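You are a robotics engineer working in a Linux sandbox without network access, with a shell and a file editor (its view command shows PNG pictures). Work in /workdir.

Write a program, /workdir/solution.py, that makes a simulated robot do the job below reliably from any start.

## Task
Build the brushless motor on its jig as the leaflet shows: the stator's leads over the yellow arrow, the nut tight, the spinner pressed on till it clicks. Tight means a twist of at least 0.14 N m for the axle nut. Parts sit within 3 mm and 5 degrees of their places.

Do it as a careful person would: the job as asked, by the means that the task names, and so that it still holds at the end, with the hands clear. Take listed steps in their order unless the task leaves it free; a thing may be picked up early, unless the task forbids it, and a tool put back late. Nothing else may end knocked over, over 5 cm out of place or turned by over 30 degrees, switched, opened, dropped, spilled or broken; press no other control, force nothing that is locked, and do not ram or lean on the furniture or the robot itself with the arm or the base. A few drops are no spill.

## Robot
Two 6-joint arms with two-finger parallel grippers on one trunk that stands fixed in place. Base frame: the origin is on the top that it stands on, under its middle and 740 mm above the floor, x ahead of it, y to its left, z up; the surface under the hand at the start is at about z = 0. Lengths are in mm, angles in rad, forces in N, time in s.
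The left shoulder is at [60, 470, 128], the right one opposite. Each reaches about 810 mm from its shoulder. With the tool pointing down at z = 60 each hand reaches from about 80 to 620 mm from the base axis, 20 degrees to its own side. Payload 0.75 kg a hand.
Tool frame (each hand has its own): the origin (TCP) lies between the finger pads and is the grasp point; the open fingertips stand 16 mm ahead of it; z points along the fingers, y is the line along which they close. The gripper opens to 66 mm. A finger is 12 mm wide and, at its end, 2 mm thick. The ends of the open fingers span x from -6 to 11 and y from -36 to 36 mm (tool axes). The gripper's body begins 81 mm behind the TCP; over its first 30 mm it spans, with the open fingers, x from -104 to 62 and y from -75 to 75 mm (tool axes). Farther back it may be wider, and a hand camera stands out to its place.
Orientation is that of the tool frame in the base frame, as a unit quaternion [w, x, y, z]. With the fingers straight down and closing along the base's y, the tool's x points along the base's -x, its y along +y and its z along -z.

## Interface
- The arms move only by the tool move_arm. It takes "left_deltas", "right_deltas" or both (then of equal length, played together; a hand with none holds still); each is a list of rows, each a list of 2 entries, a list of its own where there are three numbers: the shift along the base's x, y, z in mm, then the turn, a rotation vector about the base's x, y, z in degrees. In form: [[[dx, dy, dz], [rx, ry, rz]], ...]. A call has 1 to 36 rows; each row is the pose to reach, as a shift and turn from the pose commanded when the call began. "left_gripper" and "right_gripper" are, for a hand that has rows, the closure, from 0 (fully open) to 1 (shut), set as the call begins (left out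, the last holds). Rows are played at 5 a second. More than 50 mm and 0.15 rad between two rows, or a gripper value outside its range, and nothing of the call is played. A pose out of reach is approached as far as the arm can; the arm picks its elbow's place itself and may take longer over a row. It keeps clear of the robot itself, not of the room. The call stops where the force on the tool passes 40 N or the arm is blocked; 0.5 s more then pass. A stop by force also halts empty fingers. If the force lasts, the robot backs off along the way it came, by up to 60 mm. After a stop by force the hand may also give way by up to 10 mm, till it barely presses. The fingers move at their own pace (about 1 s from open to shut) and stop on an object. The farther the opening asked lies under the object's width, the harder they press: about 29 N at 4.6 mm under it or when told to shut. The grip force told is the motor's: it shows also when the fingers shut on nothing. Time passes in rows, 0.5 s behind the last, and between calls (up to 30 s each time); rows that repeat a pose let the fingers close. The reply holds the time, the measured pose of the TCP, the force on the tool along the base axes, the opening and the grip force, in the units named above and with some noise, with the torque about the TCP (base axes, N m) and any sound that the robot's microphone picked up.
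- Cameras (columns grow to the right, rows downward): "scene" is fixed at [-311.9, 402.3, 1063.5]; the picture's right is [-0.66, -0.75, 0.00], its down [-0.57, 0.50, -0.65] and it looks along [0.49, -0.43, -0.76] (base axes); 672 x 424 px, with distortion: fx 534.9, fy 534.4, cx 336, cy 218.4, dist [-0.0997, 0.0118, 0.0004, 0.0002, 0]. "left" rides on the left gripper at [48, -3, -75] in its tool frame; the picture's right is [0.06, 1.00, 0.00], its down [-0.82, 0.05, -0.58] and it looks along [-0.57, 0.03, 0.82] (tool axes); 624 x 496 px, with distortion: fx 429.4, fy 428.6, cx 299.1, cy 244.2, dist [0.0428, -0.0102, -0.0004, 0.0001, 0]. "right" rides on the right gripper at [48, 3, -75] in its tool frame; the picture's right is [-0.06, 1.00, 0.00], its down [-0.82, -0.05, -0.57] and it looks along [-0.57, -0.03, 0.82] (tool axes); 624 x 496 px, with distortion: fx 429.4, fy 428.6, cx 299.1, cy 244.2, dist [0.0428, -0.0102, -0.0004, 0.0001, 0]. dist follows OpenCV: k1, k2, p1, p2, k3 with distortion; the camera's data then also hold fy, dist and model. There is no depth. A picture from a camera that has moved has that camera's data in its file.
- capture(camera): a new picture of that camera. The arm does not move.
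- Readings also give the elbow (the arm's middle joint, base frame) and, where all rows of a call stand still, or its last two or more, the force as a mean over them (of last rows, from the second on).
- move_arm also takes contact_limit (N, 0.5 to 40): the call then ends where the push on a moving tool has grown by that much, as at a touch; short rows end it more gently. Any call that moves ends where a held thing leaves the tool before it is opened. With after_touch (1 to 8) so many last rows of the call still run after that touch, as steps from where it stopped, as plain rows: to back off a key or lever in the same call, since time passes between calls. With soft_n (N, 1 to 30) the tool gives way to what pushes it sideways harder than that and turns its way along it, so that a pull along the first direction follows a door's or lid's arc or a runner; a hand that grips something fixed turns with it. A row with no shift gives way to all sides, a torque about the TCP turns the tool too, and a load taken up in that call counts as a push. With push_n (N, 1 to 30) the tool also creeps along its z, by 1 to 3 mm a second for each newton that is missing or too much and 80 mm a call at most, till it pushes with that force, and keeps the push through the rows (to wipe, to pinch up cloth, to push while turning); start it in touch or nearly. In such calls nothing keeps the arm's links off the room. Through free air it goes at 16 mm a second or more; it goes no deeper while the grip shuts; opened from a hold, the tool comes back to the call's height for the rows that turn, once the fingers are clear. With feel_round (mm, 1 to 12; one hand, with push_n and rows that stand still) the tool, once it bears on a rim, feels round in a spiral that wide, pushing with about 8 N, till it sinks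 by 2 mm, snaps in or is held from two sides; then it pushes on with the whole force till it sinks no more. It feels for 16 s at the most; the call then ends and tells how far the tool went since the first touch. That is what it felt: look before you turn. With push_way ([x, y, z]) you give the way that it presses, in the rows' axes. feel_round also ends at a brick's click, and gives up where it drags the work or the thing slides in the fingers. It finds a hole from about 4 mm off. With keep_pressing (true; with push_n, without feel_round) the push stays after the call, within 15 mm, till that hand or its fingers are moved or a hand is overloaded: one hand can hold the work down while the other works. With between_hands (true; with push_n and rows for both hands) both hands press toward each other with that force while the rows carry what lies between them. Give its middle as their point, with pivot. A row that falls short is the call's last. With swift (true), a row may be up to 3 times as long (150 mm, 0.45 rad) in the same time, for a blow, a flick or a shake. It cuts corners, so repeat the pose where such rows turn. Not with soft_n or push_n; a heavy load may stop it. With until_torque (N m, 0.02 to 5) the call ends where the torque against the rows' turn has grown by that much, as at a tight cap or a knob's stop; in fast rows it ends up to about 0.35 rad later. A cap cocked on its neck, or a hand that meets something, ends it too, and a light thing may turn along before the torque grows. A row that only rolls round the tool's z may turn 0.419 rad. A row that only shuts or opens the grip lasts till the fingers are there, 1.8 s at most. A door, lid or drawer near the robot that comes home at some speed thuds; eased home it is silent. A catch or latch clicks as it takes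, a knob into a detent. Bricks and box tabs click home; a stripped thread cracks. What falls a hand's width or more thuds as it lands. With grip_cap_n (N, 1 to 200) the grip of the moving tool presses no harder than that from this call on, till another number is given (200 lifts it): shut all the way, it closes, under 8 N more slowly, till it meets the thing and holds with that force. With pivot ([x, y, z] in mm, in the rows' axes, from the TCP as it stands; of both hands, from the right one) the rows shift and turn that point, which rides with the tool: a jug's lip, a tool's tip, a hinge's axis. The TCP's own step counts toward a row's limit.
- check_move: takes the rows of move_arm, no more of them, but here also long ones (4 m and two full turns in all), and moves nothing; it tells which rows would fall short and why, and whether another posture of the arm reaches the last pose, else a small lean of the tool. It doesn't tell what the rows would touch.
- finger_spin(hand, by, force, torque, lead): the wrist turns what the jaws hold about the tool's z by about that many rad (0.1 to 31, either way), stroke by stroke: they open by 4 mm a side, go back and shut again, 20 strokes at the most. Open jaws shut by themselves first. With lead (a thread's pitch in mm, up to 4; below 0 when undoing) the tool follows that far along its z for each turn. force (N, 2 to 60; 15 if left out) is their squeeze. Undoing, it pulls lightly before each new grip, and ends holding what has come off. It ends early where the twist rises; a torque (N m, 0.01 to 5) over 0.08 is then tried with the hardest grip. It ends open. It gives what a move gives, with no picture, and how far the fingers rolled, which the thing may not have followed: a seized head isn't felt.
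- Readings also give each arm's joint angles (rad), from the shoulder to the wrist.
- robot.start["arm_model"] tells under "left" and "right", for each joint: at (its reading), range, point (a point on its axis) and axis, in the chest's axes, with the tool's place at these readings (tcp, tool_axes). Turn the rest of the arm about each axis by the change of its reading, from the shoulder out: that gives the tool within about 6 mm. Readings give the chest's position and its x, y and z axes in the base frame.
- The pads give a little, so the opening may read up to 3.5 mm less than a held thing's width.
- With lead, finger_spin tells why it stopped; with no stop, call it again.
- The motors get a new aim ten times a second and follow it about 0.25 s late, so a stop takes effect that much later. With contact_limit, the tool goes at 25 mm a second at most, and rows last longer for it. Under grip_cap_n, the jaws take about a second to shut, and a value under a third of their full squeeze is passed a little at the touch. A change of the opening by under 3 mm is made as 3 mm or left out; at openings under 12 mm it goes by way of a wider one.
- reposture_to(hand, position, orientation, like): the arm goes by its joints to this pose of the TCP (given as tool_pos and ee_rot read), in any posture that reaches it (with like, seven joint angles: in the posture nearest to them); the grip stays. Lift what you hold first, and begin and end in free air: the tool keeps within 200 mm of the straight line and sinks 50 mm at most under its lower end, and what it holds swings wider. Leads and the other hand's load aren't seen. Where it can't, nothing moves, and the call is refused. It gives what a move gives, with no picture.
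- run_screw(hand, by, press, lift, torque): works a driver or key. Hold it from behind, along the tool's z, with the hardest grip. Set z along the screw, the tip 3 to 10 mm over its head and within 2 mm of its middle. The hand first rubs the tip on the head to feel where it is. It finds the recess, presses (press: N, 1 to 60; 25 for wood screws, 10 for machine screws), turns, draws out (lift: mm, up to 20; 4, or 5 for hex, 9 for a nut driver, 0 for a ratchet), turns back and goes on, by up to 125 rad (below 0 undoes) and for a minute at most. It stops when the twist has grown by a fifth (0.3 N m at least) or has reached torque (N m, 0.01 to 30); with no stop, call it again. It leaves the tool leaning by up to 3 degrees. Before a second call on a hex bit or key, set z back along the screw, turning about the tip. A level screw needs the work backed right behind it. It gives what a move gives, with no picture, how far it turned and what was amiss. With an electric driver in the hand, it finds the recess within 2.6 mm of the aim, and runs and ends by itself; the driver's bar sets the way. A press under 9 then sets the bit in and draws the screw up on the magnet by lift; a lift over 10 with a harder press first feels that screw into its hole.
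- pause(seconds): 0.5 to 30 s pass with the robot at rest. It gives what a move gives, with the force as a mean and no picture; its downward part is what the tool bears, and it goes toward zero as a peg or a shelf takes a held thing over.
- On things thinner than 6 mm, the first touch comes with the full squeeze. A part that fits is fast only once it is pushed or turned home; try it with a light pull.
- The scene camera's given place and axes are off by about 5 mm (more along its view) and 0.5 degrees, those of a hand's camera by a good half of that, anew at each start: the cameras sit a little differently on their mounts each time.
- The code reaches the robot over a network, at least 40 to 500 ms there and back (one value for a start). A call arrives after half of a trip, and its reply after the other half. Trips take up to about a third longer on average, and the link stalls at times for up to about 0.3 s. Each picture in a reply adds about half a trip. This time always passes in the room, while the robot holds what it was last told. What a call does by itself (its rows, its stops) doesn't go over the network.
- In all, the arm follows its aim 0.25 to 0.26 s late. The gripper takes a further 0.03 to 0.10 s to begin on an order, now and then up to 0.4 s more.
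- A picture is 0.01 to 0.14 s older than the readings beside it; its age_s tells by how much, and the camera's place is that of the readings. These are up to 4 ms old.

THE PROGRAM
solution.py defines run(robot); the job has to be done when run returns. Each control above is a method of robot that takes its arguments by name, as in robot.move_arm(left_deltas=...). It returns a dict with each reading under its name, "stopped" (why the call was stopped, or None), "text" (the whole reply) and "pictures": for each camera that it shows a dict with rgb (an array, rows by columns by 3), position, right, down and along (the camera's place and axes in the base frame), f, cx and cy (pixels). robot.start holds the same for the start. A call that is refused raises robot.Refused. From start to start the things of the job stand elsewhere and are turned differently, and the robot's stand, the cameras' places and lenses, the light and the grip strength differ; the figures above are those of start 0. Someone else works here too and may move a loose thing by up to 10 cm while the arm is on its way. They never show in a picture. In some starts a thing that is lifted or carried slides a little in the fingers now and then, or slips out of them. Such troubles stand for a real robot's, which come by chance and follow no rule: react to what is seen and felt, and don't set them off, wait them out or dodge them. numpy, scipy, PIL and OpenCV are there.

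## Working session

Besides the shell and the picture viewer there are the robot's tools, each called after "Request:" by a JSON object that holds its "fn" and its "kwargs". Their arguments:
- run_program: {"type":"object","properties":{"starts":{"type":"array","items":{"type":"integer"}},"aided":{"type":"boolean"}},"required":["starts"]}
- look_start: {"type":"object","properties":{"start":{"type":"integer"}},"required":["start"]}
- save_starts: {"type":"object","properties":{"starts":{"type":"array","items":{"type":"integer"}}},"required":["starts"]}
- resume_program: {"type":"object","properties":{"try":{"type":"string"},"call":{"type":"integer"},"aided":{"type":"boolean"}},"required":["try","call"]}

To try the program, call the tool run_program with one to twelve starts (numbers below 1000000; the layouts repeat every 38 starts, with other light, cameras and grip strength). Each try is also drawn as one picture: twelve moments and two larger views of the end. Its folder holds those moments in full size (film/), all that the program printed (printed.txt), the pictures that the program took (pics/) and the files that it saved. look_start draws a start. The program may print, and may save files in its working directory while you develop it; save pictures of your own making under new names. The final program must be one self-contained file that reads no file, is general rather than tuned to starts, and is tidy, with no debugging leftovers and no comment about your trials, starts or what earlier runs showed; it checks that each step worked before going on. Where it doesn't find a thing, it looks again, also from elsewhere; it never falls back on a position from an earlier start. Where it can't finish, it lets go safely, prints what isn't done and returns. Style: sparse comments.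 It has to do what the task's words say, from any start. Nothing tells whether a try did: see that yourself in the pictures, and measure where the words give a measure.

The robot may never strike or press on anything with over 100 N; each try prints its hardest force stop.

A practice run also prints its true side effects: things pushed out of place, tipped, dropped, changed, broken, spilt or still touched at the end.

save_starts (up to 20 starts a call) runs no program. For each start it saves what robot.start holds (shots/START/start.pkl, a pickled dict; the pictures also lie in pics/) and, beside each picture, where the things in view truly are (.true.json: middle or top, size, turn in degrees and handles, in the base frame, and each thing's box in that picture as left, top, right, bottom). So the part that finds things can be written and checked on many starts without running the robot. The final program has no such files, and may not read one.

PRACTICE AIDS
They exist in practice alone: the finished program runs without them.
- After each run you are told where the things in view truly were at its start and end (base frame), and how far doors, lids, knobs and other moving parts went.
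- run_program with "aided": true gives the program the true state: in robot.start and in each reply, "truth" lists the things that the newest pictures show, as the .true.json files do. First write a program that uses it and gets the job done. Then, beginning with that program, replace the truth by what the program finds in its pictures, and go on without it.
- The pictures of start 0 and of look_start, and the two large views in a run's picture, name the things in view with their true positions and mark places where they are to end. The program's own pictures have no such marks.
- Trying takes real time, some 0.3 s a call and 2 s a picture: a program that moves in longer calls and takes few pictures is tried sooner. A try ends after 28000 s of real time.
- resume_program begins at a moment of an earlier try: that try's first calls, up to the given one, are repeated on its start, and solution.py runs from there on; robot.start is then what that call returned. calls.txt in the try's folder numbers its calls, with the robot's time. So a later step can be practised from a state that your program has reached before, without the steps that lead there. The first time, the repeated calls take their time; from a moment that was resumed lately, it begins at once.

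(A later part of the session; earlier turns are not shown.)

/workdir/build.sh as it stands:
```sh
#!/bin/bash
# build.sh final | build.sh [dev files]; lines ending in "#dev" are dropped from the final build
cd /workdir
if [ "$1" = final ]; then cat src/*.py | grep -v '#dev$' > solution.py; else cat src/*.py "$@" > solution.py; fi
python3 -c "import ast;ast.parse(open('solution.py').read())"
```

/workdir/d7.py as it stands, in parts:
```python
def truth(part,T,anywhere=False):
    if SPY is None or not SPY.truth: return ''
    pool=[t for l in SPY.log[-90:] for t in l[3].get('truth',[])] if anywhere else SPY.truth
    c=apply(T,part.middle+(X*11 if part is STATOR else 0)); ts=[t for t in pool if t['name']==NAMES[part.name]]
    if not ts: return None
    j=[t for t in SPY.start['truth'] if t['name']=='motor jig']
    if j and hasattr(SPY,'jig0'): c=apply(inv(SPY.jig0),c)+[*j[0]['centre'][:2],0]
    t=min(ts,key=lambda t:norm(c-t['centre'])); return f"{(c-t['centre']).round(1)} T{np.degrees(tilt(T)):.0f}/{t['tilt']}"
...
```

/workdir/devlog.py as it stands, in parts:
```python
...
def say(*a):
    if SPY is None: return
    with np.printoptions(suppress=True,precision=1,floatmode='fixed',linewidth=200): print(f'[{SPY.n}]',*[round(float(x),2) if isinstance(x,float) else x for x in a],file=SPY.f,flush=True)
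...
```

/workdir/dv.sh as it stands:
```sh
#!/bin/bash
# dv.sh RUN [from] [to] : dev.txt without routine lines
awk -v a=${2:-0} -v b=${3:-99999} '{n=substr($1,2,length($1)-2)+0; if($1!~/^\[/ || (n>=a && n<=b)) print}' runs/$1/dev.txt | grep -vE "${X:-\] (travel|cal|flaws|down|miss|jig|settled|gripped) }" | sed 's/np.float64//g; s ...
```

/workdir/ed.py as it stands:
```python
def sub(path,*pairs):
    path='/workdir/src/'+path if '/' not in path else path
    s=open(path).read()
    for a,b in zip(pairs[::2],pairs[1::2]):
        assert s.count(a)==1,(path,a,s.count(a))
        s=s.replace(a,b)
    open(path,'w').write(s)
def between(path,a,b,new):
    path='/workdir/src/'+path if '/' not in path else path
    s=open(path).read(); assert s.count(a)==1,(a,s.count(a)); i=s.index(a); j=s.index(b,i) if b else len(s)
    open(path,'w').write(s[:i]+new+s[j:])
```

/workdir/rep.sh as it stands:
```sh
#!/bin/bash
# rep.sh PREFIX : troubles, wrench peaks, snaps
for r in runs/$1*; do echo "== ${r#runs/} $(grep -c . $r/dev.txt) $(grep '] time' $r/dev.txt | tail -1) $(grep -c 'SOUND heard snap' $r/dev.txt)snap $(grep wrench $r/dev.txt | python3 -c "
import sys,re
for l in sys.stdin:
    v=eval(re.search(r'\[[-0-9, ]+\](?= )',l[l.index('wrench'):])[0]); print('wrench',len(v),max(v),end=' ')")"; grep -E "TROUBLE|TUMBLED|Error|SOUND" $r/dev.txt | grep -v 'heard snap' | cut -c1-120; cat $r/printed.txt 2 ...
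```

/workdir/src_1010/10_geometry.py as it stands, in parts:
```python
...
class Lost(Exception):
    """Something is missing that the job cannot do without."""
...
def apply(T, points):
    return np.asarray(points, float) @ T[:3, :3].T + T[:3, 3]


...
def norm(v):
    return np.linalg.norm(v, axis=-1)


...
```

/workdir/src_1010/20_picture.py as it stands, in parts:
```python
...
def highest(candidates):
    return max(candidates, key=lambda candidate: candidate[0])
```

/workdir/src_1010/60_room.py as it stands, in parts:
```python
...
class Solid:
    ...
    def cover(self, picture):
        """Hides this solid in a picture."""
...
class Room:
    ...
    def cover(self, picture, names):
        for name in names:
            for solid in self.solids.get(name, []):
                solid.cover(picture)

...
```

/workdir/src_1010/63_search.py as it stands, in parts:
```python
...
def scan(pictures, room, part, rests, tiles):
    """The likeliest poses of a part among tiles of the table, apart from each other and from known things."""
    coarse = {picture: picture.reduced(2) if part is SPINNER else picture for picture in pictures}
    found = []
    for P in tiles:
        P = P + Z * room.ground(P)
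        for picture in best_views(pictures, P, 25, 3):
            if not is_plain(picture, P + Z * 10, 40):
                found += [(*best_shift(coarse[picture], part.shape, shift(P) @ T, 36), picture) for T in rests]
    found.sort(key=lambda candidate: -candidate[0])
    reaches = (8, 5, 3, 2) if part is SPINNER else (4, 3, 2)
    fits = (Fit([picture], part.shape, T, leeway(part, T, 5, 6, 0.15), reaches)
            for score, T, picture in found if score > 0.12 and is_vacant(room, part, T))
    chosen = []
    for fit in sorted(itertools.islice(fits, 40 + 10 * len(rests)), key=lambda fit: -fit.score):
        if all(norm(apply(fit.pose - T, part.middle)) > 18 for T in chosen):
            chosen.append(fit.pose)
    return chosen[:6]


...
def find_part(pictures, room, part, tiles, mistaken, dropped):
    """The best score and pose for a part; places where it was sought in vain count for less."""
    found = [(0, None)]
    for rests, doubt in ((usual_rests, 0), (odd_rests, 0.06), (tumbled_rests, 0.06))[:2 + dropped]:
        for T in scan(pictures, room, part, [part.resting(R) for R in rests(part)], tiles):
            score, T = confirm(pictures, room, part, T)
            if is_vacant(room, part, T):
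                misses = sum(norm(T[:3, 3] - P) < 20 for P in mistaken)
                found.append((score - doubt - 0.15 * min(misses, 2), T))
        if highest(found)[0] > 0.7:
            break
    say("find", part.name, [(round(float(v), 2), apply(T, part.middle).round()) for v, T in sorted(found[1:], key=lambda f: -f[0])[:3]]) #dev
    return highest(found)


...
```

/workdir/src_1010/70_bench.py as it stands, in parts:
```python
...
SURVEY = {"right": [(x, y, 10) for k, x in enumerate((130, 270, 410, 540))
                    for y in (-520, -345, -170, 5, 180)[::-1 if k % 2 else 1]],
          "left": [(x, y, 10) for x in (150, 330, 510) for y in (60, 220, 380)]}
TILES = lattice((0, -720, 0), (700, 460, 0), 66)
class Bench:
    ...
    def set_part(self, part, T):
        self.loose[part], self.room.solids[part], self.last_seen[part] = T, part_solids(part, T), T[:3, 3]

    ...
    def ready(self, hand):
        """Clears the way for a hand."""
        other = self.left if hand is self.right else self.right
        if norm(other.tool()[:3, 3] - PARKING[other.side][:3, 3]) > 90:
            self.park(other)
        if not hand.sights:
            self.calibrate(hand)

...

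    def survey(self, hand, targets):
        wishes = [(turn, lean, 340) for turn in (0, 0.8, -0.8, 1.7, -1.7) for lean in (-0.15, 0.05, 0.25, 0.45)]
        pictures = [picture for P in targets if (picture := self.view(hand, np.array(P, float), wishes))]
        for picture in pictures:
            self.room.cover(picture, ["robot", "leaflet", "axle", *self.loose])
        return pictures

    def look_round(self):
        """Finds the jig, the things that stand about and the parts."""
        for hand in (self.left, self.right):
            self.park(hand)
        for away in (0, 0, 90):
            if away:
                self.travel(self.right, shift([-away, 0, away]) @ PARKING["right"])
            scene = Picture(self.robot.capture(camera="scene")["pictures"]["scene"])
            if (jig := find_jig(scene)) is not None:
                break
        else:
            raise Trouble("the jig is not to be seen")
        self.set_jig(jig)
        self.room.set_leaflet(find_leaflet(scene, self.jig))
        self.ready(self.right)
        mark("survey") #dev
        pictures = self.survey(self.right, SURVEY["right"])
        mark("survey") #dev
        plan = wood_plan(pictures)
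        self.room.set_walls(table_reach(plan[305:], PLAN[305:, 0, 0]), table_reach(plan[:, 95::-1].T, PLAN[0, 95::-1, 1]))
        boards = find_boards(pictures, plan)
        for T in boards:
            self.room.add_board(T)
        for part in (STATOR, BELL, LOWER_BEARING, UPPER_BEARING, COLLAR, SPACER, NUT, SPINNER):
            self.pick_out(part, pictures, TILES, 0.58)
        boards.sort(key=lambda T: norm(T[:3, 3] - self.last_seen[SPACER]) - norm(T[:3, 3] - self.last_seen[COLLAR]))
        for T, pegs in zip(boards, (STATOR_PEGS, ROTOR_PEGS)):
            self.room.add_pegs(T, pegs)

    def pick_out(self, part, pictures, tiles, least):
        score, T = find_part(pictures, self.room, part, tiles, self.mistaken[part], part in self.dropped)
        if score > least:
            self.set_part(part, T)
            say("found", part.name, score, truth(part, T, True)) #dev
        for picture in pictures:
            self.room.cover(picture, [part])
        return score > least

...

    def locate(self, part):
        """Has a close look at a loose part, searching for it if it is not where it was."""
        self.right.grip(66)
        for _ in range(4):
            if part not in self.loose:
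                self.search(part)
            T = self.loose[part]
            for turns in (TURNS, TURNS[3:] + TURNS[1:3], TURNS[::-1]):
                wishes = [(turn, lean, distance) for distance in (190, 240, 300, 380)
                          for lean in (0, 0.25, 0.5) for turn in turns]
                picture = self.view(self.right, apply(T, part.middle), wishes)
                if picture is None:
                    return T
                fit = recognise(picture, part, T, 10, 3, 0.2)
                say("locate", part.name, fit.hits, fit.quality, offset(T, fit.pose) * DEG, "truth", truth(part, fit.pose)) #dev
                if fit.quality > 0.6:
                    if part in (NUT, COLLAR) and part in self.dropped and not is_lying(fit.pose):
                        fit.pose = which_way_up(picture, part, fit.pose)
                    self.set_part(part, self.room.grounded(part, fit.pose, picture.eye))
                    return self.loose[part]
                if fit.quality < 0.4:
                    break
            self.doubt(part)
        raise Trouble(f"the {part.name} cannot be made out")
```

Request:
{"fn": "run_program", "kwargs": {"starts": [118,119,122,116,86,87,88,89], "aided": true}}

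```text
start 118: the program ran to its end; ended at 836 s after 570 calls; force stops 0; side effects: none; picture: runs/030_start118/film.png
truly, at the start (base frame, mm): wound stator middle [275.0, 161.0, 9.0], turned 77.0 degrees; ball bearing middle [339.0, 106.0, 23.0], turned -98.0 degrees; ball bearing middle [325.0, 2.0, 23.0], turned -98.0 degrees; brass spacer middle [419.0, -11.0, 24.0], turned -98.0 degrees; rotor bell middle [456.0, -132.0, 21.0], turned -11.0 degrees; axle collar middle [252.0, -337.0, 22.0], turned -71.0 degrees; axle nut middle [134.0, -159.0, 7.0], turned -61.0 degrees; spinner cap middle [280.0, -415.0, 32.0], turned 105.0 degrees; stator parts board middle [386.0, 44.0, 17.0], turned -98.0 degrees; motor jig middle [330.0, -150.0, 43.0], turned -90.0 degrees; rotor parts board middle [319.0, -363.0, 17.0], turned -71.0 degrees; motor leaflet middle [613.0, -103.0, 133.0], turned -90.0 degrees
truly, at the end (base frame, mm): wound stator middle [319.0, -150.0, 34.0], turned -90.0 degrees; ball bearing middle [330.0, -151.0, 47.0], turned -158.0 degrees; ball bearing middle [331.0, -150.0, 64.0], turned -113.0 degrees; brass spacer middle [331.0, -151.0, 56.0], turned -94.0 degrees; rotor bell middle [331.0, -151.0, 50.0], turned 3.0 degrees; spinner cap middle [331.0, -151.0, 89.0], turned -9.0 degrees; rotor parts board middle [319.0, -363.0, 17.0], turned -71.0 degrees; motor jig middle [330.0, -151.0, 43.0], turned -91.0 degrees

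start 119: the program ran to its end; ended at 808 s after 538 calls; force stops 0; side effects: none; picture: runs/030_start119/film.png
truly, at the start (base frame, mm): wound stator middle [214.0, -98.0, 9.0], turned 148.0 degrees; ball bearing middle [320.0, 109.0, 23.0], turned -99.0 degrees; ball bearing middle [304.0, 5.0, 23.0], turned -99.0 degrees; brass spacer middle [398.0, -9.0, 24.0], turned -99.0 degrees; rotor bell middle [401.0, -254.0, 33.0], turned 178.0 degrees; axle collar middle [297.0, -292.0, 22.0], turned -93.0 degrees; axle nut middle [480.0, -422.0, 7.0], turned -97.0 degrees; spinner cap middle [209.0, -274.0, 19.0], turned 167.0 degrees; rotor parts board middle [349.0, -340.0, 17.0], turned -93.0 degrees; motor jig middle [330.0, -150.0, 43.0], turned -90.0 degrees; motor leaflet middle [616.0, -105.0, 133.0], turned -91.0 degrees
truly, at the end (base frame, mm): wound stator middle [319.0, -151.0, 34.0], turned -89.0 degrees; rotor bell middle [331.0, -150.0, 50.0], turned -166.0 degrees; spinner cap middle [331.0, -150.0, 89.0], turned -153.0 degrees; rotor parts board middle [349.0, -340.0, 17.0], turned -93.0 degrees; motor jig middle [330.0, -150.0, 43.0], turned -90.0 degrees

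start 122: the program ran to its end; ended at 918 s after 578 calls; force stops 0; side effects: none; picture: runs/030_start122/film.png
truly, at the start (base frame, mm): wound stator middle [374.0, 175.0, 9.0], turned 67.0 degrees; ball bearing middle [279.0, 88.0, 23.0], turned -91.0 degrees; ball bearing middle [278.0, -17.0, 23.0], turned -91.0 degrees; brass spacer middle [373.0, -18.0, 24.0], turned -91.0 degrees; rotor bell middle [433.0, -474.0, 21.0], turned -85.0 degrees; axle collar middle [323.0, -278.0, 22.0], turned -95.0 degrees; axle nut middle [158.0, -179.0, 7.0], turned -154.0 degrees; spinner cap middle [435.0, -367.0, 31.0], turned -48.0 degrees; stator parts board middle [333.0, 33.0, 17.0], turned -91.0 degrees; rotor parts board middle [374.0, -327.0, 17.0], turned -95.0 degrees; motor jig middle [330.0, -150.0, 43.0], turned -90.0 degrees; motor leaflet middle [595.0, -49.0, 133.0], turned -90.0 degrees
truly, at the end (base frame, mm): wound stator middle [319.0, -150.0, 34.0], turned -90.0 degrees; rotor bell middle [331.0, -151.0, 50.0], turned -40.0 degrees; spinner cap middle [331.0, -150.0, 90.0], turned -105.0 degrees; rotor parts board middle [374.0, -328.0, 17.0], turned -95.0 degrees; motor jig middle [330.0, -150.0, 43.0], turned -90.0 degrees

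start 116: the program ran to its end; ended at 837 s after 590 calls; force stops 0; side effects: none; picture: runs/030_start116/film.png
truly, at the start (base frame, mm): wound stator middle [419.0, 135.0, 23.0], turned -25.0 degrees; ball bearing middle [302.0, 140.0, 23.0], turned -109.0 degrees; ball bearing middle [268.0, 40.0, 23.0], turned -109.0 degrees; brass spacer middle [358.0, 10.0, 24.0], turned -109.0 degrees; rotor bell middle [199.0, -287.0, 21.0], turned -154.0 degrees; axle collar middle [272.0, -282.0, 22.0], turned -86.0 degrees; axle nut middle [345.0, -476.0, 7.0], turned -159.0 degrees; spinner cap middle [444.0, -428.0, 19.0], turned 14.0 degrees; rotor parts board middle [330.0, -323.0, 17.0], turned -86.0 degrees; motor jig middle [330.0, -150.0, 43.0], turned -90.0 degrees; motor leaflet middle [593.0, -103.0, 133.0], turned -91.0 degrees
truly, at the end (base frame, mm): wound stator middle [319.0, -150.0, 34.0], turned -90.0 degrees; brass spacer middle [330.0, -150.0, 56.0], turned -131.0 degrees; rotor bell middle [330.0, -149.0, 50.0], turned -154.0 degrees; spinner cap middle [330.0, -149.0, 89.0], turned -126.0 degrees; rotor parts board middle [330.0, -323.0, 17.0], turned -86.0 degrees; motor jig middle [330.0, -150.0, 43.0], turned -90.0 degrees

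start 86: the program ran to its end; ended at 819 s after 577 calls; force stops 0; side effects: none; picture: runs/030_start86/film.png
truly, at the start (base frame, mm): wound stator middle [305.0, 163.0, 9.0], turned -76.0 degrees; ball bearing middle [268.0, 99.0, 23.0], turned -97.0 degrees; ball bearing middle [256.0, -6.0, 23.0], turned -97.0 degrees; brass spacer middle [350.0, -17.0, 24.0], turned -97.0 degrees; rotor bell middle [465.0, -337.0, 21.0], turned 93.0 degrees; axle collar middle [284.0, -283.0, 22.0], turned -89.0 degrees; axle nut middle [340.0, -481.0, 7.0], turned 173.0 degrees; spinner cap middle [447.0, -152.0, 19.0], turned -172.0 degrees; rotor parts board middle [340.0, -327.0, 17.0], turned -89.0 degrees; motor jig middle [330.0, -150.0, 43.0], turned -90.0 degrees
truly, at the end (base frame, mm): wound stator middle [319.0, -150.0, 34.0], turned -90.0 degrees; ball bearing middle [330.0, -150.0, 64.0], turned -113.0 degrees; rotor bell middle [331.0, -149.0, 50.0], turned 124.0 degrees; spinner cap middle [331.0, -149.0, 90.0], turned -14.0 degrees; rotor parts board middle [339.0, -328.0, 17.0], turned -89.0 degrees; motor jig middle [330.0, -150.0, 43.0], turned -90.0 degrees

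start 87: the program ran to its end; ended at 732 s after 523 calls; force stops 0; side effects: none; picture: runs/030_start87/film.png
truly, at the start (base frame, mm): wound stator middle [216.0, -142.0, 9.0], turned -73.0 degrees; ball bearing middle [261.0, 90.0, 23.0], turned -72.0 degrees; ball bearing middle [293.0, -10.0, 23.0], turned -72.0 degrees; brass spacer middle [383.0, 19.0, 24.0], turned -72.0 degrees; rotor bell middle [200.0, -379.0, 21.0], turned 63.0 degrees; axle collar middle [322.0, -337.0, 22.0], turned -95.0 degrees; axle nut middle [400.0, -254.0, 7.0], turned -173.0 degrees; spinner cap middle [293.0, -505.0, 19.0], turned 61.0 degrees; rotor parts board middle [373.0, -386.0, 17.0], turned -95.0 degrees; motor jig middle [330.0, -150.0, 43.0], turned -90.0 degrees; motor leaflet middle [610.0, -204.0, 133.0], turned -91.0 degrees
truly, at the end (base frame, mm): wound stator middle [319.0, -150.0, 34.0], turned -90.0 degrees; rotor bell middle [330.0, -150.0, 50.0], turned 79.0 degrees; spinner cap middle [331.0, -150.0, 90.0], turned -98.0 degrees; rotor parts board middle [373.0, -386.0, 17.0], turned -95.0 degrees; motor jig middle [330.0, -150.0, 43.0], turned -90.0 degrees; motor leaflet middle [610.0, -204.0, 133.0], turned -91.0 degrees

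start 88: the program ran to its end; ended at 952 s after 692 calls; force stops 0; side effects: none; picture: runs/030_start88/film.png
truly, at the start (base frame, mm): wound stator middle [180.0, -50.0, 9.0], turned 126.0 degrees; ball bearing middle [292.0, 117.0, 23.0], turned -102.0 degrees; ball bearing middle [271.0, 14.0, 23.0], turned -102.0 degrees; brass spacer middle [363.0, -6.0, 24.0], turned -102.0 degrees; rotor bell middle [377.0, -482.0, 21.0], turned -117.0 degrees; axle collar middle [318.0, -320.0, 22.0], turned -85.0 degrees; axle nut middle [59.0, -256.0, 7.0], turned 119.0 degrees; spinner cap middle [424.0, -115.0, 19.0], turned 32.0 degrees; rotor parts board middle [376.0, -360.0, 17.0], turned -85.0 degrees; motor jig middle [330.0, -150.0, 43.0], turned -90.0 degrees; motor leaflet middle [599.0, -194.0, 133.0], turned -88.0 degrees
truly, at the end (base frame, mm): wound stator middle [320.0, -150.0, 34.0], turned -90.0 degrees; rotor bell middle [331.0, -150.0, 50.0], turned -71.0 degrees; spinner cap middle [331.0, -150.0, 89.0], turned -100.0 degrees; rotor parts board middle [376.0, -360.0, 17.0], turned -85.0 degrees; motor jig middle [330.0, -150.0, 43.0], turned -90.0 degrees; motor leaflet middle [599.0, -194.0, 133.0], turned -88.0 degrees

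start 89: the program ran to its end; ended at 682 s after 520 calls; force stops 0; side effects: none; picture: runs/030_start89/film.png
truly, at the start (base frame, mm): wound stator middle [146.0, 32.0, 9.0], turned 46.0 degrees; ball bearing middle [222.0, 93.0, 23.0], turned -95.0 degrees; ball bearing middle [214.0, -12.0, 23.0], turned -95.0 degrees; brass spacer middle [308.0, -20.0, 24.0], turned -95.0 degrees; rotor bell middle [198.0, -250.0, 21.0], turned -166.0 degrees; axle collar middle [290.0, -280.0, 22.0], turned -91.0 degrees; axle nut middle [467.0, -89.0, 7.0], turned -27.0 degrees; spinner cap middle [417.0, -481.0, 19.0], turned 127.0 degrees; stator parts board middle [273.0, 33.0, 17.0], turned -95.0 degrees; rotor parts board middle [345.0, -326.0, 17.0], turned -91.0 degrees; motor jig middle [330.0, -150.0, 43.0], turned -90.0 degrees; motor leaflet middle [617.0, -237.0, 133.0], turned -90.0 degrees
truly, at the end (base frame, mm): wound stator middle [319.0, -150.0, 34.0], turned -90.0 degrees; brass spacer middle [330.0, -150.0, 56.0], turned -112.0 degrees; rotor bell middle [331.0, -150.0, 50.0], turned 177.0 degrees; axle nut middle [330.0, -150.0, 86.0], turned 153.0 degrees; spinner cap middle [331.0, -150.0, 89.0], turned -7.0 degrees; rotor parts board middle [345.0, -325.0, 17.0], turned -91.0 degrees; motor leaflet middle [617.0, -237.0, 133.0], turned -90.0 degrees; motor jig middle [330.0, -150.0, 43.0], turned -90.0 degrees
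```

```bash
cd /workdir; ./rep.sh 030 | cut -c1-160; grep -h "wrench" runs/030*/dev.txt | cut -c1-200
```

```text
== 030_start116 408 [590] time 1237.03 173.86 1snap wrench 13 27 
== 030_start118 381 [570] time 1189.67 158.45 1snap wrench 16 22 
[368] TROUBLE the nut is not where it was
== 030_start119 349 [538] time 1173.53 123.84 1snap wrench 34 22 
== 030_start122 377 [578] time 1257.65 153.58 1snap wrench 11 26 
== 030_start86 400 [577] time 1200.87 148.7 1snap wrench 5 24 
== 030_start87 362 [523] time 1005.33 118.74 1snap wrench 6 26 
== 030_start88 449 [692] time 1278.75 181.13 1snap wrench 5 26 
== 030_start89 352 [520] time 1010.77 120.37 1snap wrench 25 22 
[486] wrench 0.02 [0, -2, 6, 5, 4, 3, 9, 9, 15, 11, 18, 19, 27] 23.3
[490] wrench 0.03 [0, 7, 13, 11, 8, 10, 7, 3, 1, -3, 4, 13, 10, 17, 21, 22] 23.0
[461] wrench 0.05 [0, 3, 10, 22, 19, 20, 20, 14, 17, 17, 18, 12, 10, 16, 16, 6, 13, 10, 5, 2, 5, 1, 0, 2, 1, -7, 2, 3, 3, 12, 16, 14, 20, 22] 23.0
[493] wrench 0.05 [0, -4, 3, 3, 1, 12, 12, 16, 16, 24, 26] 23.0
[503] wrench 0.02 [0, 2, 13, 18, 24] 23.6
[449] wrench 0.04 [0, 1, 16, 21, 19, 26] 23.6
[582] wrench 0.03 [0, -2, 9, 19, 26] 24.1
[443] wrench 0.04 [0, 1, 11, 14, 15, 10, 10, 15, 8, 7, 4, 4, 2, 4, 4, 2, 10, 14, 13, 11, 20, 17, 17, 21, 22] 23.2
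```

View /workdir/runs/030_start88/film.png

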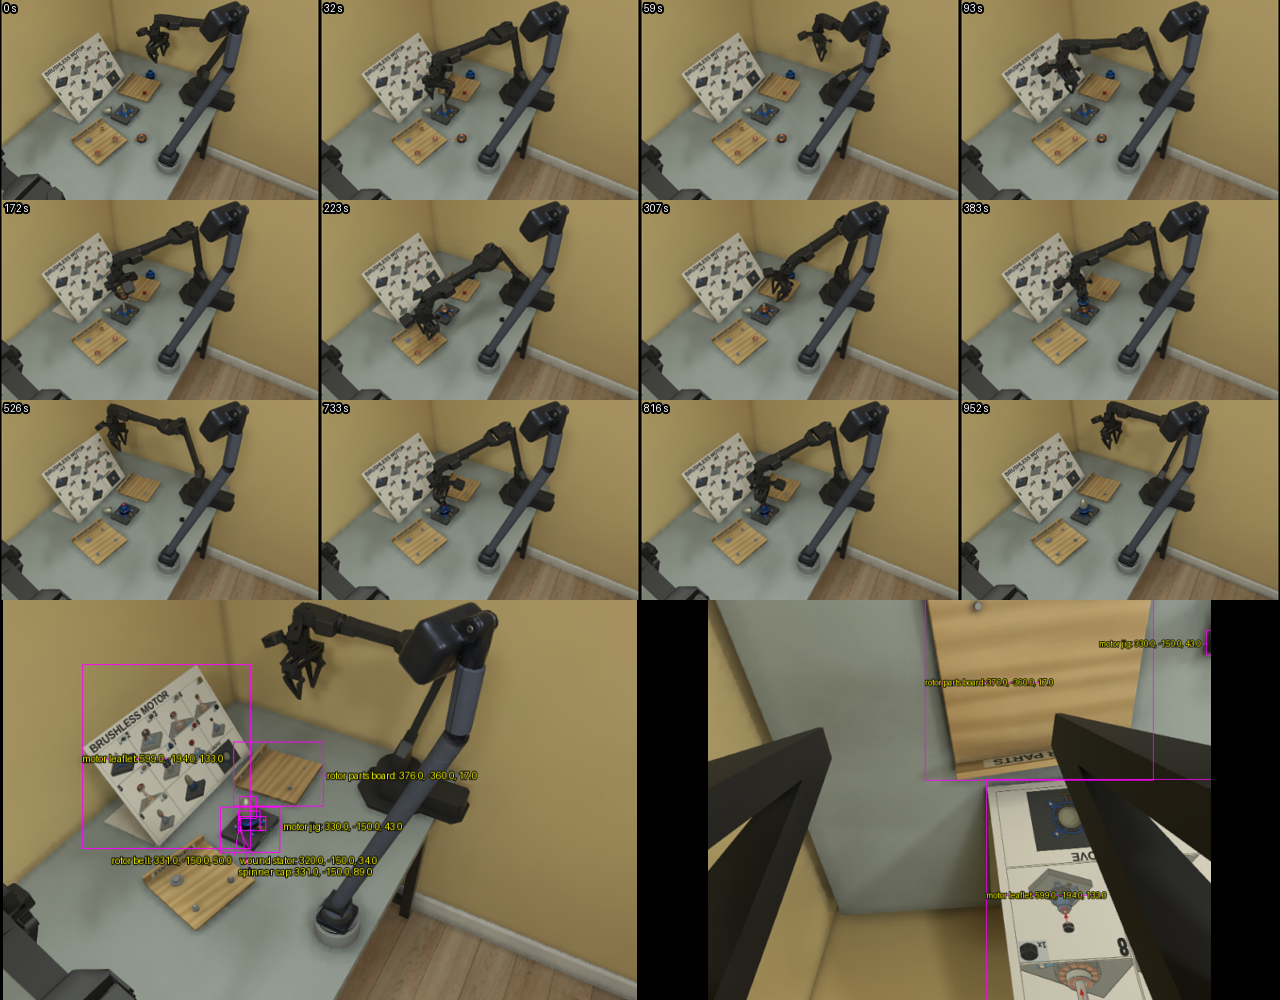

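```bash
cd /workdir && grep -n "=====" runs/030_start88/dev.txt | tr '\n' ' '; X='\] (cal|flaws|settled|jig|miss|down|hold|gripped|travel|stroke|foot|nut) ' ./dv.sh 030_start88 60 560 | grep -E "find|found|nut|shift" | cut -c1-170 | head -40
```

```text
61:[96] ===== stator 104:[150] ===== lower bearing 135:[190] ===== spacer 165:[231] ===== upper bearing 193:[266] ===== rotor bell 226:[310] ===== collar 254:[351] ===== nut 374:[591] ===== spinner [96] find stator [(0.82, ([171.0, -56.0,  16.0])), (0.29, ([269.0, 125.0,  32.0])), (0.26, ([180.0, -32.0,  -5.0]))]
[96] found stator 0.82 [3.9 0.4 8.1] T8/0
[96] find rotor bell [(0.81, ([ 375.0, -482.0,   21.0])), (0.27, ([272.0,  90.0,  37.0])), (0.21, ([ 379.0, -138.0,   29.0]))]
[96] found rotor bell 0.81 [-4.1 -2.5  0.3] T2/0
[96] find lower bearing [(0.92, ([287.0, 117.0,  29.0])), (0.74, ([267.0,  16.0,  25.0])), (0.44, ([ 317.0, -319.0,   21.0]))]
[96] found lower bearing 0.92 [ 1.7 -1.8  5.6] T3/0
[96] find upper bearing [(0.74, ([267.0,  16.0,  25.0])), (0.44, ([ 317.0, -319.0,   21.0])), (0.25, ([358.0,  -6.0,  22.0]))]
[96] found upper bearing 0.74 [1.5 0.4 2.2] T14/0
[96] find collar [(0.87, ([ 314.0, -318.0,   24.0])), (0.28, ([  60.0, -273.0,   24.0])), (0.2, ([ 317.0, -182.0,   27.0]))]
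[96] found collar 0.87 [-3.1 -0.2  2.3] T0/0
[96] find spacer [(0.81, ([360.0,  -3.0,  26.0])), (0.57, ([  56.0, -254.0,    5.0])), (0.33, ([227.0, -12.0,  17.0]))]
[96] found spacer 0.81 [2.  0.7 1.6] T0/0
[96] find nut [(0.51, ([374.0,  80.0,  19.0])), (0.51, ([  50.0, -251.0,    7.0])), (0.44, ([  50.0, -251.0,    7.0]))]
[96] find spinner [(0.79, ([ 422.0, -112.0,   19.0])), (0.43, ([ 408.0, -118.0,   31.0])), (0.36, ([ 298.0, -425.0,   30.0]))]
[96] found spinner 0.79 [ 2.  -0.2  0.4] T91/91
[351] ===== nut
[364] find nut [(0.32, ([265.0,  12.0,  19.0])), (0.32, ([412.0, -48.0,  11.0])), (0.32, ([ 455.0, -271.0,   22.0]))]
[426] find nut [(0.52, ([  50.0, -251.0,    7.0])), (0.45, ([374.0,  80.0,  19.0])), (0.45, ([  50.0, -251.0,    7.0]))]
[474] find nut [(0.53, ([  59.0, -258.0,    7.0])), (0.47, ([380.0,  78.0,  19.0])), (0.42, ([373.0,  80.0,  22.0]))]
[474] found nut 0.53 [ 1.6 -0.3 -0.3] T1/0
[478] locate nut 36 0.8 [-5.7  5.1 -0.7  0.1 -0.4 -0.0] truth [-4.1  4.9 -1. ] T1/0
[478] shift right SetAside 5 [(1.4, 15, 39), (1.7, 22, 39), (1.8, 22, 39), (1.9, 22, 39), (1.9, 22, 39), (2.1, 22, 39), (2.1, 22, 39), (2.2, 22, 39), (2.2, 22, 39), (2.3,
[478] shift left SetAside 5 []
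[483] take nut 37 1.0 [ 1.0 -0.6  3.3 -0.0 -0.1  0.0] truth [-2.5  4.2  3. ] T1/0
[485] take nut 23 0.62 [-0.3  0.2 -1.2 -0.2 -0.6 -0.0] truth [-2.8  4.4  1.8] T1/0
[503] locate nut 41 1.0 [ 0.5  0.2 -1.4 -0.1  0.0 -0.0] truth [-0.2  2.4  1.5] T0/0
[507] take nut 37 0.9 [-0.4 -0.1  0.2 -0.0 -0.2 -0.0] truth [-0.1  1.9  1.7] T0/0
[509] take nut 32 0.78 [ 0.3 -0.0 -0.9  0.3 -0.1  0.0] truth [-0.1  2.2  0.8] T0/0
```

```bash
cd /workdir && grep -n "find_part\|pick_out" *.py src/*.py | grep -v "^solution" | cut -c1-120; python3 - <<'E'
from ed import *
sub('src/63_search.py','''    """The best score and pose for a part; places where it was sought in vain count for less."""
    found = [(0, None)]
''','''    """Scores and poses for a part, best first; places where it was sought in vain count for less."""
    found = []
''','''        if highest(found)[0] > 0.7:
            break
''','''        found.sort(key=lambda candidate: -candidate[0])
        if found and found[0][0] > 0.7:
            break
''','sorted(found[1:], key=lambda f: -f[0])[:3]]) #dev\n    return highest(found)','found[:3]]) #dev\n    return found')
between('src/70_bench.py','    def pick_out(','    def locate(','''    def pick_out(self, part, pictures, tiles, least=0.58):
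        """Notes where a part is if the pictures show it well; else gives the places where it may be."""
        places = []
        for score, T in find_part(pictures, self.room, part, tiles, self.mistaken[part], part in self.dropped):
            if score > least:
                self.set_part(part, T)
                say("found", part.name, score, truth(part, T, True)) #dev
                for picture in pictures:
                    self.room.cover(picture, [part])
                break
            if score > 0.3 and all(norm(T[:2, 3] - P[:2]) > 40 for P in places):
                places.append(apply(T, part.middle) * [1, 1, 0])
        return np.reshape(places[:3], (-1, 3))

    def search(self, part):
        """Looks for a part: round where it last was, then everywhere, then with the other hand."""
        if self.tried:
            self.dropped.add(part)
        near, pictures = self.last_seen[part] * [1, 1, 0], []
        around = near + [(-60, -60, 10), (-60, 60, 10), (60, 60, 10), (60, -60, 10)]
        for hand, targets, tiles in ((self.right, around, TILES[norm(TILES - near) < 200]),
                                     (self.right, SURVEY["right"], TILES), (self.left, SURVEY["left"], TILES)):
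            self.ready(hand)
            pictures += self.survey(hand, targets)
            places = self.pick_out(part, pictures, tiles, 0.62)
            if len(places):
                pictures += self.survey(hand, [P + (0, side, 10) for P in places for side in (-25, 25)], (260, 340))
                self.pick_out(part, pictures, places, 0.58 if hand is self.right else 0.4)
            if part in self.loose:
                return self.ready(self.right)
        raise Lost(f"the {part.name} is nowhere to be seen")

''')
sub('src/70_bench.py','''    def survey(self, hand, targets):
        wishes = [(turn, lean, 340) for turn in (0, 0.8, -0.8, 1.7, -1.7) for lean in (-0.15, 0.05, 0.25, 0.45)]
''','''    def survey(self, hand, targets, distances=(340,)):
        wishes = [(turn, lean, distance) for distance in distances
                  for turn in (0, 0.8, -0.8, 1.7, -1.7) for lean in (-0.15, 0.05, 0.25, 0.45)]
''','''            self.pick_out(part, pictures, TILES, 0.58)
        boards''','''            for place in self.pick_out(part, pictures, TILES)[:1]:
                self.last_seen[part] = place
        boards''')
E
grep -n "highest" src/*.py | cut -c1-100
```

```text
c12.py:8:        v,T=find_part(P,b.room,part,TILES,[],False); b.set_part(part,T); [b.room.cover(p,[part]) for p in P]
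c13.py:5:    v,T=find_part(P,b.room,STATOR,TILES[norm(TILES-Tt[:3,3])<110],[])
e4.py:23:        NUT.shape=s; L=[]; ds.say=lambda *a:L.append(a); v,T=find_part(P,b.room,NUT,TILES,[]); tt=true(NUT)
h4.py:16:    t0=time.time(); score,T=find_part(far,room,part,TILES[norm(TILES-c*[1,1,0])<200],[],True)
src/63_search.py:86:def find_part(pictures, room, part, tiles, mistaken, dropped):
src/70_bench.py:153:            self.pick_out(part, pictures, TILES, 0.58)
src/70_bench.py:158:    def pick_out(self, part, pictures, tiles, least):
src/70_bench.py:159:        score, T = find_part(pictures, self.room, part, tiles, self.mistaken[part], part in self.dro
src/70_bench.py:173:        if self.pick_out(part, pictures, TILES[norm(TILES - near) < 200], 0.62):
src/70_bench.py:176:        if self.pick_out(part, pictures, TILES, 0.58):
src/70_bench.py:181:        if not self.pick_out(part, pictures, TILES, 0.4):
src/20_picture.py:253:def highest(candidates):
src/62_scene.py:31:    score, T = highest(best_shift(picture, lambda eye: LEAFLET, pose(rot(Z * yaw)
src/75_handling.py:154:            _, hand, goal, options = highest(plans)
```

```bash
cd /workdir && ./build.sh devlog.py d7.py && python3 -c "import ast;ast.parse(open('solution.py').read())"; python3 -c "print([(s,s%38) for s in (126,90,91,92,93,94,95,96)])"
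```

```text
[(126, 12), (90, 14), (91, 15), (92, 16), (93, 17), (94, 18), (95, 19), (96, 20)]
```

Request:
{"fn": "run_program", "kwargs": {"starts": [126,90,91,92,93,94,95,96], "aided": true}}

```text
start 126: the program ran to its end; ended at 943 s after 616 calls; force stops 0; side effects: none; picture: runs/031_start126/film.png
truly, at the start (base frame, mm): wound stator middle [180.0, -50.0, 9.0], turned 126.0 degrees; ball bearing middle [292.0, 117.0, 23.0], turned -102.0 degrees; ball bearing middle [271.0, 14.0, 23.0], turned -102.0 degrees; brass spacer middle [363.0, -6.0, 24.0], turned -102.0 degrees; rotor bell middle [377.0, -482.0, 21.0], turned -117.0 degrees; axle collar middle [318.0, -320.0, 22.0], turned -85.0 degrees; axle nut middle [59.0, -256.0, 7.0], turned 119.0 degrees; spinner cap middle [424.0, -115.0, 19.0], turned 32.0 degrees; rotor parts board middle [376.0, -360.0, 17.0], turned -85.0 degrees; motor jig middle [330.0, -150.0, 43.0], turned -90.0 degrees; motor leaflet middle [599.0, -194.0, 133.0], turned -88.0 degrees
truly, at the end (base frame, mm): wound stator middle [319.0, -150.0, 34.0], turned -90.0 degrees; rotor bell middle [331.0, -150.0, 50.0], turned -71.0 degrees; spinner cap middle [331.0, -150.0, 89.0], turned -99.0 degrees; rotor parts board middle [376.0, -360.0, 17.0], turned -85.0 degrees; motor jig middle [330.0, -150.0, 43.0], turned -90.0 degrees; motor leaflet middle [599.0, -194.0, 133.0], turned -88.0 degrees

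start 90: the program ran to its end; ended at 943 s after 566 calls; force stops 0; side effects: none; picture: runs/031_start90/film.png
truly, at the start (base frame, mm): wound stator middle [120.0, -155.0, 9.0], turned -112.0 degrees; ball bearing middle [157.0, 43.0, 23.0], turned -71.0 degrees; ball bearing middle [192.0, -56.0, 23.0], turned -71.0 degrees; brass spacer middle [282.0, -25.0, 24.0], turned -71.0 degrees; rotor bell middle [361.0, -219.0, 21.0], turned 30.0 degrees; axle collar middle [240.0, -382.0, 22.0], turned -83.0 degrees; axle nut middle [141.0, -240.0, 7.0], turned -27.0 degrees; spinner cap middle [192.0, -480.0, 20.0], turned -158.0 degrees; rotor parts board middle [300.0, -420.0, 17.0], turned -83.0 degrees; motor jig middle [230.0, -200.0, 43.0], turned -90.0 degrees; motor leaflet middle [519.0, -200.0, 133.0], turned -90.0 degrees
truly, at the end (base frame, mm): wound stator middle [219.0, -200.0, 34.0], turned -91.0 degrees; rotor bell middle [230.0, -200.0, 50.0], turned 45.0 degrees; spinner cap middle [230.0, -199.0, 90.0], turned -26.0 degrees; rotor parts board middle [300.0, -420.0, 17.0], turned -83.0 degrees; motor leaflet middle [519.0, -200.0, 133.0], turned -90.0 degrees; motor jig middle [230.0, -200.0, 43.0], turned -90.0 degrees

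start 91: the program ran to its end; ended at 822 s after 531 calls; force stops 0; side effects: none; picture: runs/031_start91/film.png
truly, at the start (base frame, mm): wound stator middle [395.0, 37.0, 21.0], turned 171.0 degrees; ball bearing middle [266.0, 57.0, 23.0], turned -79.0 degrees; ball bearing middle [286.0, -46.0, 23.0], turned -79.0 degrees; brass spacer middle [379.0, -28.0, 24.0], turned -79.0 degrees; rotor bell middle [210.0, -420.0, 21.0], turned -178.0 degrees; axle collar middle [295.0, -345.0, 22.0], turned -90.0 degrees; axle nut middle [541.0, -391.0, 7.0], turned 88.0 degrees; spinner cap middle [324.0, -523.0, 19.0], turned -103.0 degrees; rotor parts board middle [350.0, -390.0, 17.0], turned -90.0 degrees; motor jig middle [330.0, -200.0, 43.0], turned -90.0 degrees; motor leaflet middle [585.0, -141.0, 133.0], turned -96.0 degrees
truly, at the end (base frame, mm): wound stator middle [319.0, -200.0, 34.0], turned -90.0 degrees; rotor bell middle [330.0, -200.0, 50.0], turned -148.0 degrees; spinner cap middle [330.0, -200.0, 89.0], turned 101.0 degrees; rotor parts board middle [350.0, -390.0, 17.0], turned -90.0 degrees; motor jig middle [330.0, -200.0, 43.0], turned -90.0 degrees; motor leaflet middle [585.0, -141.0, 133.0], turned -96.0 degrees

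start 92: the program ran to its end; ended at 828 s after 582 calls; force stops 0; side effects: none; picture: runs/031_start92/film.png
truly, at the start (base frame, mm): wound stator middle [105.0, 39.0, 9.0], turned 32.0 degrees; ball bearing middle [154.0, 116.0, 23.0], turned -78.0 degrees; ball bearing middle [175.0, 13.0, 23.0], turned -78.0 degrees; brass spacer middle [268.0, 32.0, 24.0], turned -78.0 degrees; rotor bell middle [151.0, -268.0, 21.0], turned 84.0 degrees; axle collar middle [245.0, -295.0, 22.0], turned -90.0 degrees; axle nut middle [453.0, -389.0, 7.0], turned -172.0 degrees; spinner cap middle [378.0, -92.0, 19.0], turned -101.0 degrees; stator parts board middle [219.0, 73.0, 17.0], turned -78.0 degrees; motor jig middle [280.0, -150.0, 43.0], turned -90.0 degrees; rotor parts board middle [300.0, -340.0, 17.0], turned -90.0 degrees; motor leaflet middle [560.0, -92.0, 133.0], turned -90.0 degrees
truly, at the end (base frame, mm): wound stator middle [269.0, -149.0, 34.0], turned -91.0 degrees; brass spacer middle [280.0, -150.0, 56.0], turned -85.0 degrees; rotor bell middle [281.0, -150.0, 50.0], turned 69.0 degrees; spinner cap middle [281.0, -150.0, 89.0], turned 22.0 degrees; rotor parts board middle [300.0, -340.0, 17.0], turned -90.0 degrees; motor jig middle [280.0, -150.0, 43.0], turned -90.0 degrees

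start 93: the program ran to its end; ended at 1036 s after 659 calls; force stops 0; side effects: none; picture: runs/031_start93/film.png
truly, at the start (base frame, mm): wound stator middle [292.0, 188.0, 9.0], turned -129.0 degrees; ball bearing middle [147.0, 96.0, 23.0], turned -83.0 degrees; ball bearing middle [160.0, -8.0, 23.0], turned -83.0 degrees; brass spacer middle [254.0, 4.0, 24.0], turned -83.0 degrees; rotor bell middle [106.0, -211.0, 21.0], turned -14.0 degrees; axle collar middle [210.0, -288.0, 22.0], turned -92.0 degrees; axle nut middle [136.0, -320.0, 7.0], turned -164.0 degrees; spinner cap middle [330.0, -111.0, 19.0], turned -116.0 degrees; rotor parts board middle [264.0, -335.0, 17.0], turned -92.0 degrees; motor jig middle [230.0, -150.0, 43.0], turned -90.0 degrees; motor leaflet middle [514.0, -189.0, 133.0], turned -89.0 degrees
truly, at the end (base frame, mm): wound stator middle [220.0, -150.0, 34.0], turned -91.0 degrees; rotor bell middle [230.0, -150.0, 50.0], turned 16.0 degrees; spinner cap middle [230.0, -150.0, 89.0], turned 21.0 degrees; rotor parts board middle [264.0, -335.0, 17.0], turned -92.0 degrees; motor leaflet middle [514.0, -189.0, 133.0], turned -89.0 degrees; motor jig middle [230.0, -150.0, 43.0], turned -90.0 degrees

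start 94: the program ran to its end; ended at 784 s after 603 calls; force stops 0; side effects: none; picture: runs/031_start94/film.png
truly, at the start (base frame, mm): wound stator middle [223.0, 74.0, 9.0], turned 154.0 degrees; ball bearing middle [202.0, -19.0, 23.0], turned -87.0 degrees; ball bearing middle [208.0, -124.0, 23.0], turned -87.0 degrees; brass spacer middle [302.0, -119.0, 24.0], turned -87.0 degrees; rotor bell middle [161.0, -239.0, 21.0], turned 23.0 degrees; axle collar middle [277.0, -374.0, 22.0], turned -91.0 degrees; axle nut middle [346.0, -382.0, 19.0], turned -17.0 degrees; spinner cap middle [236.0, -573.0, 19.0], turned -52.0 degrees; rotor parts board middle [331.0, -420.0, 17.0], turned -91.0 degrees; motor jig middle [280.0, -250.0, 43.0], turned -90.0 degrees; motor leaflet middle [546.0, -291.0, 133.0], turned -90.0 degrees; stator parts board middle [260.0, -71.0, 17.0], turned -87.0 degrees
truly, at the end (base frame, mm): wound stator middle [269.0, -250.0, 34.0], turned -90.0 degrees; rotor bell middle [281.0, -250.0, 50.0], turned 14.0 degrees; spinner cap middle [281.0, -250.0, 89.0], turned -94.0 degrees; rotor parts board middle [331.0, -420.0, 17.0], turned -91.0 degrees; motor leaflet middle [546.0, -291.0, 133.0], turned -90.0 degrees; motor jig middle [280.0, -250.0, 43.0], turned -90.0 degrees

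start 95: the program ran to its end; ended at 704 s after 583 calls; force stops 0; side effects: none; picture: runs/031_start95/film.png
truly, at the start (base frame, mm): wound stator middle [270.0, 92.0, 9.0], turned 88.0 degrees; ball bearing middle [319.0, 34.0, 23.0], turned -84.0 degrees; ball bearing middle [329.0, -71.0, 23.0], turned -84.0 degrees; brass spacer middle [424.0, -62.0, 24.0], turned -84.0 degrees; rotor bell middle [224.0, -417.0, 27.0], turned -101.0 degrees; axle collar middle [293.0, -363.0, 22.0], turned -93.0 degrees; axle nut middle [343.0, -405.0, 19.0], turned 131.0 degrees; spinner cap middle [204.0, -213.0, 19.0], turned 58.0 degrees; rotor parts board middle [346.0, -411.0, 17.0], turned -93.0 degrees; motor jig middle [330.0, -200.0, 43.0], turned -90.0 degrees; motor leaflet middle [597.0, -195.0, 133.0], turned -90.0 degrees
truly, at the end (base frame, mm): wound stator middle [319.0, -200.0, 34.0], turned -90.0 degrees; rotor bell middle [331.0, -200.0, 50.0], turned -138.0 degrees; spinner cap middle [331.0, -200.0, 89.0], turned 94.0 degrees; rotor parts board middle [346.0, -411.0, 17.0], turned -93.0 degrees; motor jig middle [330.0, -200.0, 43.0], turned -90.0 degrees; motor leaflet middle [597.0, -195.0, 133.0], turned -90.0 degrees

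start 96: the program ran to its end; ended at 867 s after 587 calls; force stops 0; side effects: none; picture: runs/031_start96/film.png
truly, at the start (base frame, mm): wound stator middle [103.0, 65.0, 9.0], turned 3.0 degrees; ball bearing middle [228.0, 129.0, 23.0], turned -98.0 degrees; ball bearing middle [214.0, 25.0, 23.0], turned -98.0 degrees; brass spacer middle [308.0, 11.0, 24.0], turned -98.0 degrees; rotor bell middle [328.0, -293.0, 33.0], turned 46.0 degrees; axle collar middle [255.0, -312.0, 22.0], turned -91.0 degrees; axle nut middle [354.0, -225.0, 7.0], turned -23.0 degrees; spinner cap middle [231.0, -390.0, 31.0], turned -154.0 degrees; rotor parts board middle [309.0, -359.0, 17.0], turned -91.0 degrees; motor leaflet middle [519.0, -150.0, 133.0], turned -90.0 degrees; motor jig middle [230.0, -150.0, 43.0], turned -90.0 degrees
truly, at the end (base frame, mm): wound stator middle [220.0, -150.0, 34.0], turned -90.0 degrees; rotor bell middle [231.0, -150.0, 50.0], turned 75.0 degrees; spinner cap middle [231.0, -150.0, 89.0], turned 8.0 degrees; rotor parts board middle [309.0, -359.0, 17.0], turned -91.0 degrees; motor leaflet middle [519.0, -150.0, 133.0], turned -90.0 degrees; motor jig middle [230.0, -150.0, 43.0], turned -90.0 degrees
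```

```bash
cd /workdir; ./rep.sh 031 | cut -c1-160; cat > mg.py <<'E'
# margins: weakest evidence in each run
import glob,re,sys,numpy as np
for r in sorted(glob.glob(f'runs/{sys.argv[1]}*')):
    L=open(r+'/dev.txt').read().splitlines(); o={}
    def low(k,v,n):
        if k not in o or v<o[k][0]: o[k]=(v,n)
    for l in L:
        m=re.match(r'\[(\d+)\] (found|locate|take|hold|inspect) ([a-z ]+?) ([-0-9. ]+) [\[tN]',l)
        if m:
            v=[float(x) for x in m[4].split()]; low(m[2],round(v[-1],2),m[3].split()[-1][:4]+'@'+m[1])
    z=[np.array(m[1].split(),float)[2] for l in L if (m:=re.search(r'travel \w+ \[.*?\] \w+ True \[(.*?)\]',l))]
    print(r[5:],' '.join(f'{k} {v[0]} {v[1]};' for k,v in o.items()),'z',min(z),'miss',sum('] miss' in l for l in L),'shift',sum('] shift right' in l for l in L))
E
python3 mg.py 03
```

```text
== 031_start126 421 [616] time 1240.3 128.24 1snap wrench 15 24 
== 031_start90 379 [566] time 1317.29 110.75 1snap wrench 22 23 wrench 26 24 
== 031_start91 367 [531] time 1097.54 116.61 1snap wrench 7 23 
== 031_start92 368 [582] time 1239.38 120.07 1snap wrench 43 25 
== 031_start93 445 [659] time 1316.47 193.77 1snap wrench 19 24 
[114] TROUBLE the stator is not where it was
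[458] TROUBLE the nut is not where it was
[471] TROUBLE the nut is not where it was
== 031_start94 356 [603] time 1198.2 95.93 1snap wrench 40 23 wrench 43 23 
== 031_start95 387 [583] time 999.98 98.46 1snap wrench 5 23 
[282] TROUBLE the rotor bell is not where it was
== 031_start96 400 [587] time 1171.41 126.62 1snap wrench 22 23 
030_start116 found 0.64 stat@96; locate 0.62 stat@100; take 0.73 nut@405; hold 0.82 spac@262; inspect 0.82 spac@279; z -11.6 miss 19 shift 3
030_start118 found 0.75 coll@96; locate 0.91 spac@213; take 0.44 nut@368; hold 0.81 nut@421; inspect 0.75 nut@499; z -9.6 miss 19 shift 2
030_start119 found 0.81 spac@96; locate 0.9 nut@350; take 0.78 nut@356; hold 0.73 nut@365; inspect 0.79 spac@232; z -9.1 miss 18 shift 0
030_start122 found 0.79 spin@96; locate 0.82 spin@506; take 0.8 nut@404; hold 0.78 stat@177; inspect 0.72 spac@278; z -8.2 miss 17 shift 1
030_start86 found 0.77 bell@96; locate 0.89 bell@327; take 0.85 nut@425; hold 0.75 stat@174; inspect 0.78 spac@289; z -7.1 miss 23 shift 1
030_start87 found 0.83 spac@96; locate 0.9 bell@277; take 0.83 bell@283; hold 0.88 bell@290; inspect 0.82 spac@237; z -10.4 miss 21 shift 0
030_start88 found 0.53 nut@474; locate 0.8 nut@478; take 0.62 nut@485; hold 0.67 spin@608; inspect 0.64 spac@231; z -9.1 miss 20 shift 3
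030_start89 found 0.81 spac@96; locate 0.85 spac@192; take 0.68 nut@359; hold 0.68 nut@371; inspect 0.76 spac@225; z -8.9 miss 19 shift 0
031_start126 found 0.61 nut@96; locate 0.82 spin@520; take 0.73 nut@370; hold 0.64 nut@376; inspect 0.73 nut@489; z -9.9 miss 25 shift 3
031_start90 found 0.7 spin@87; locate 0.87 spac@181; take 0.77 spin@478; hold 0.73 nut@353; inspect 0.84 nut@470; z -6.3 miss 20 shift 2
031_start91 found 0.77 spac@96; locate 0.82 nut@356; take 0.68 nut@362; hold 0.54 nut@394; inspect 0.69 spac@234; z -6.2 miss 17 shift 1
031_start92 found 0.8 spac@96; locate 0.83 nut@395; take 0.77 spac@232; hold 0.64 nut@414; inspect 0.78 spac@265; z -8.0 miss 18 shift 1
031_start93 found 0.71 nut@90; locate 0.05 stat@126; take 0.1 stat@114; hold 0.81 stat@217; inspect 0.8 spac@321; z -9.1 miss 21 shift 5
031_start94 found 0.66 spac@196; locate 0.81 spac@199; take 0.73 nut@364; hold 0.74 bell@290; inspect 0.78 nut@528; z -9.5 miss 17 shift 0
031_start95 found 0.81 spac@96; locate 0.16 bell@291; take 0.11 bell@282; hold 0.83 bell@344; inspect 0.5 spac@237; z -9.4 miss 22 shift 0
031_start96 found 0.76 coll@93; locate 0.9 nut@392; take 0.77 nut@396; hold 0.73 bell@329; inspect 0.73 spac@268; z -10.6 miss 18 shift 3
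```

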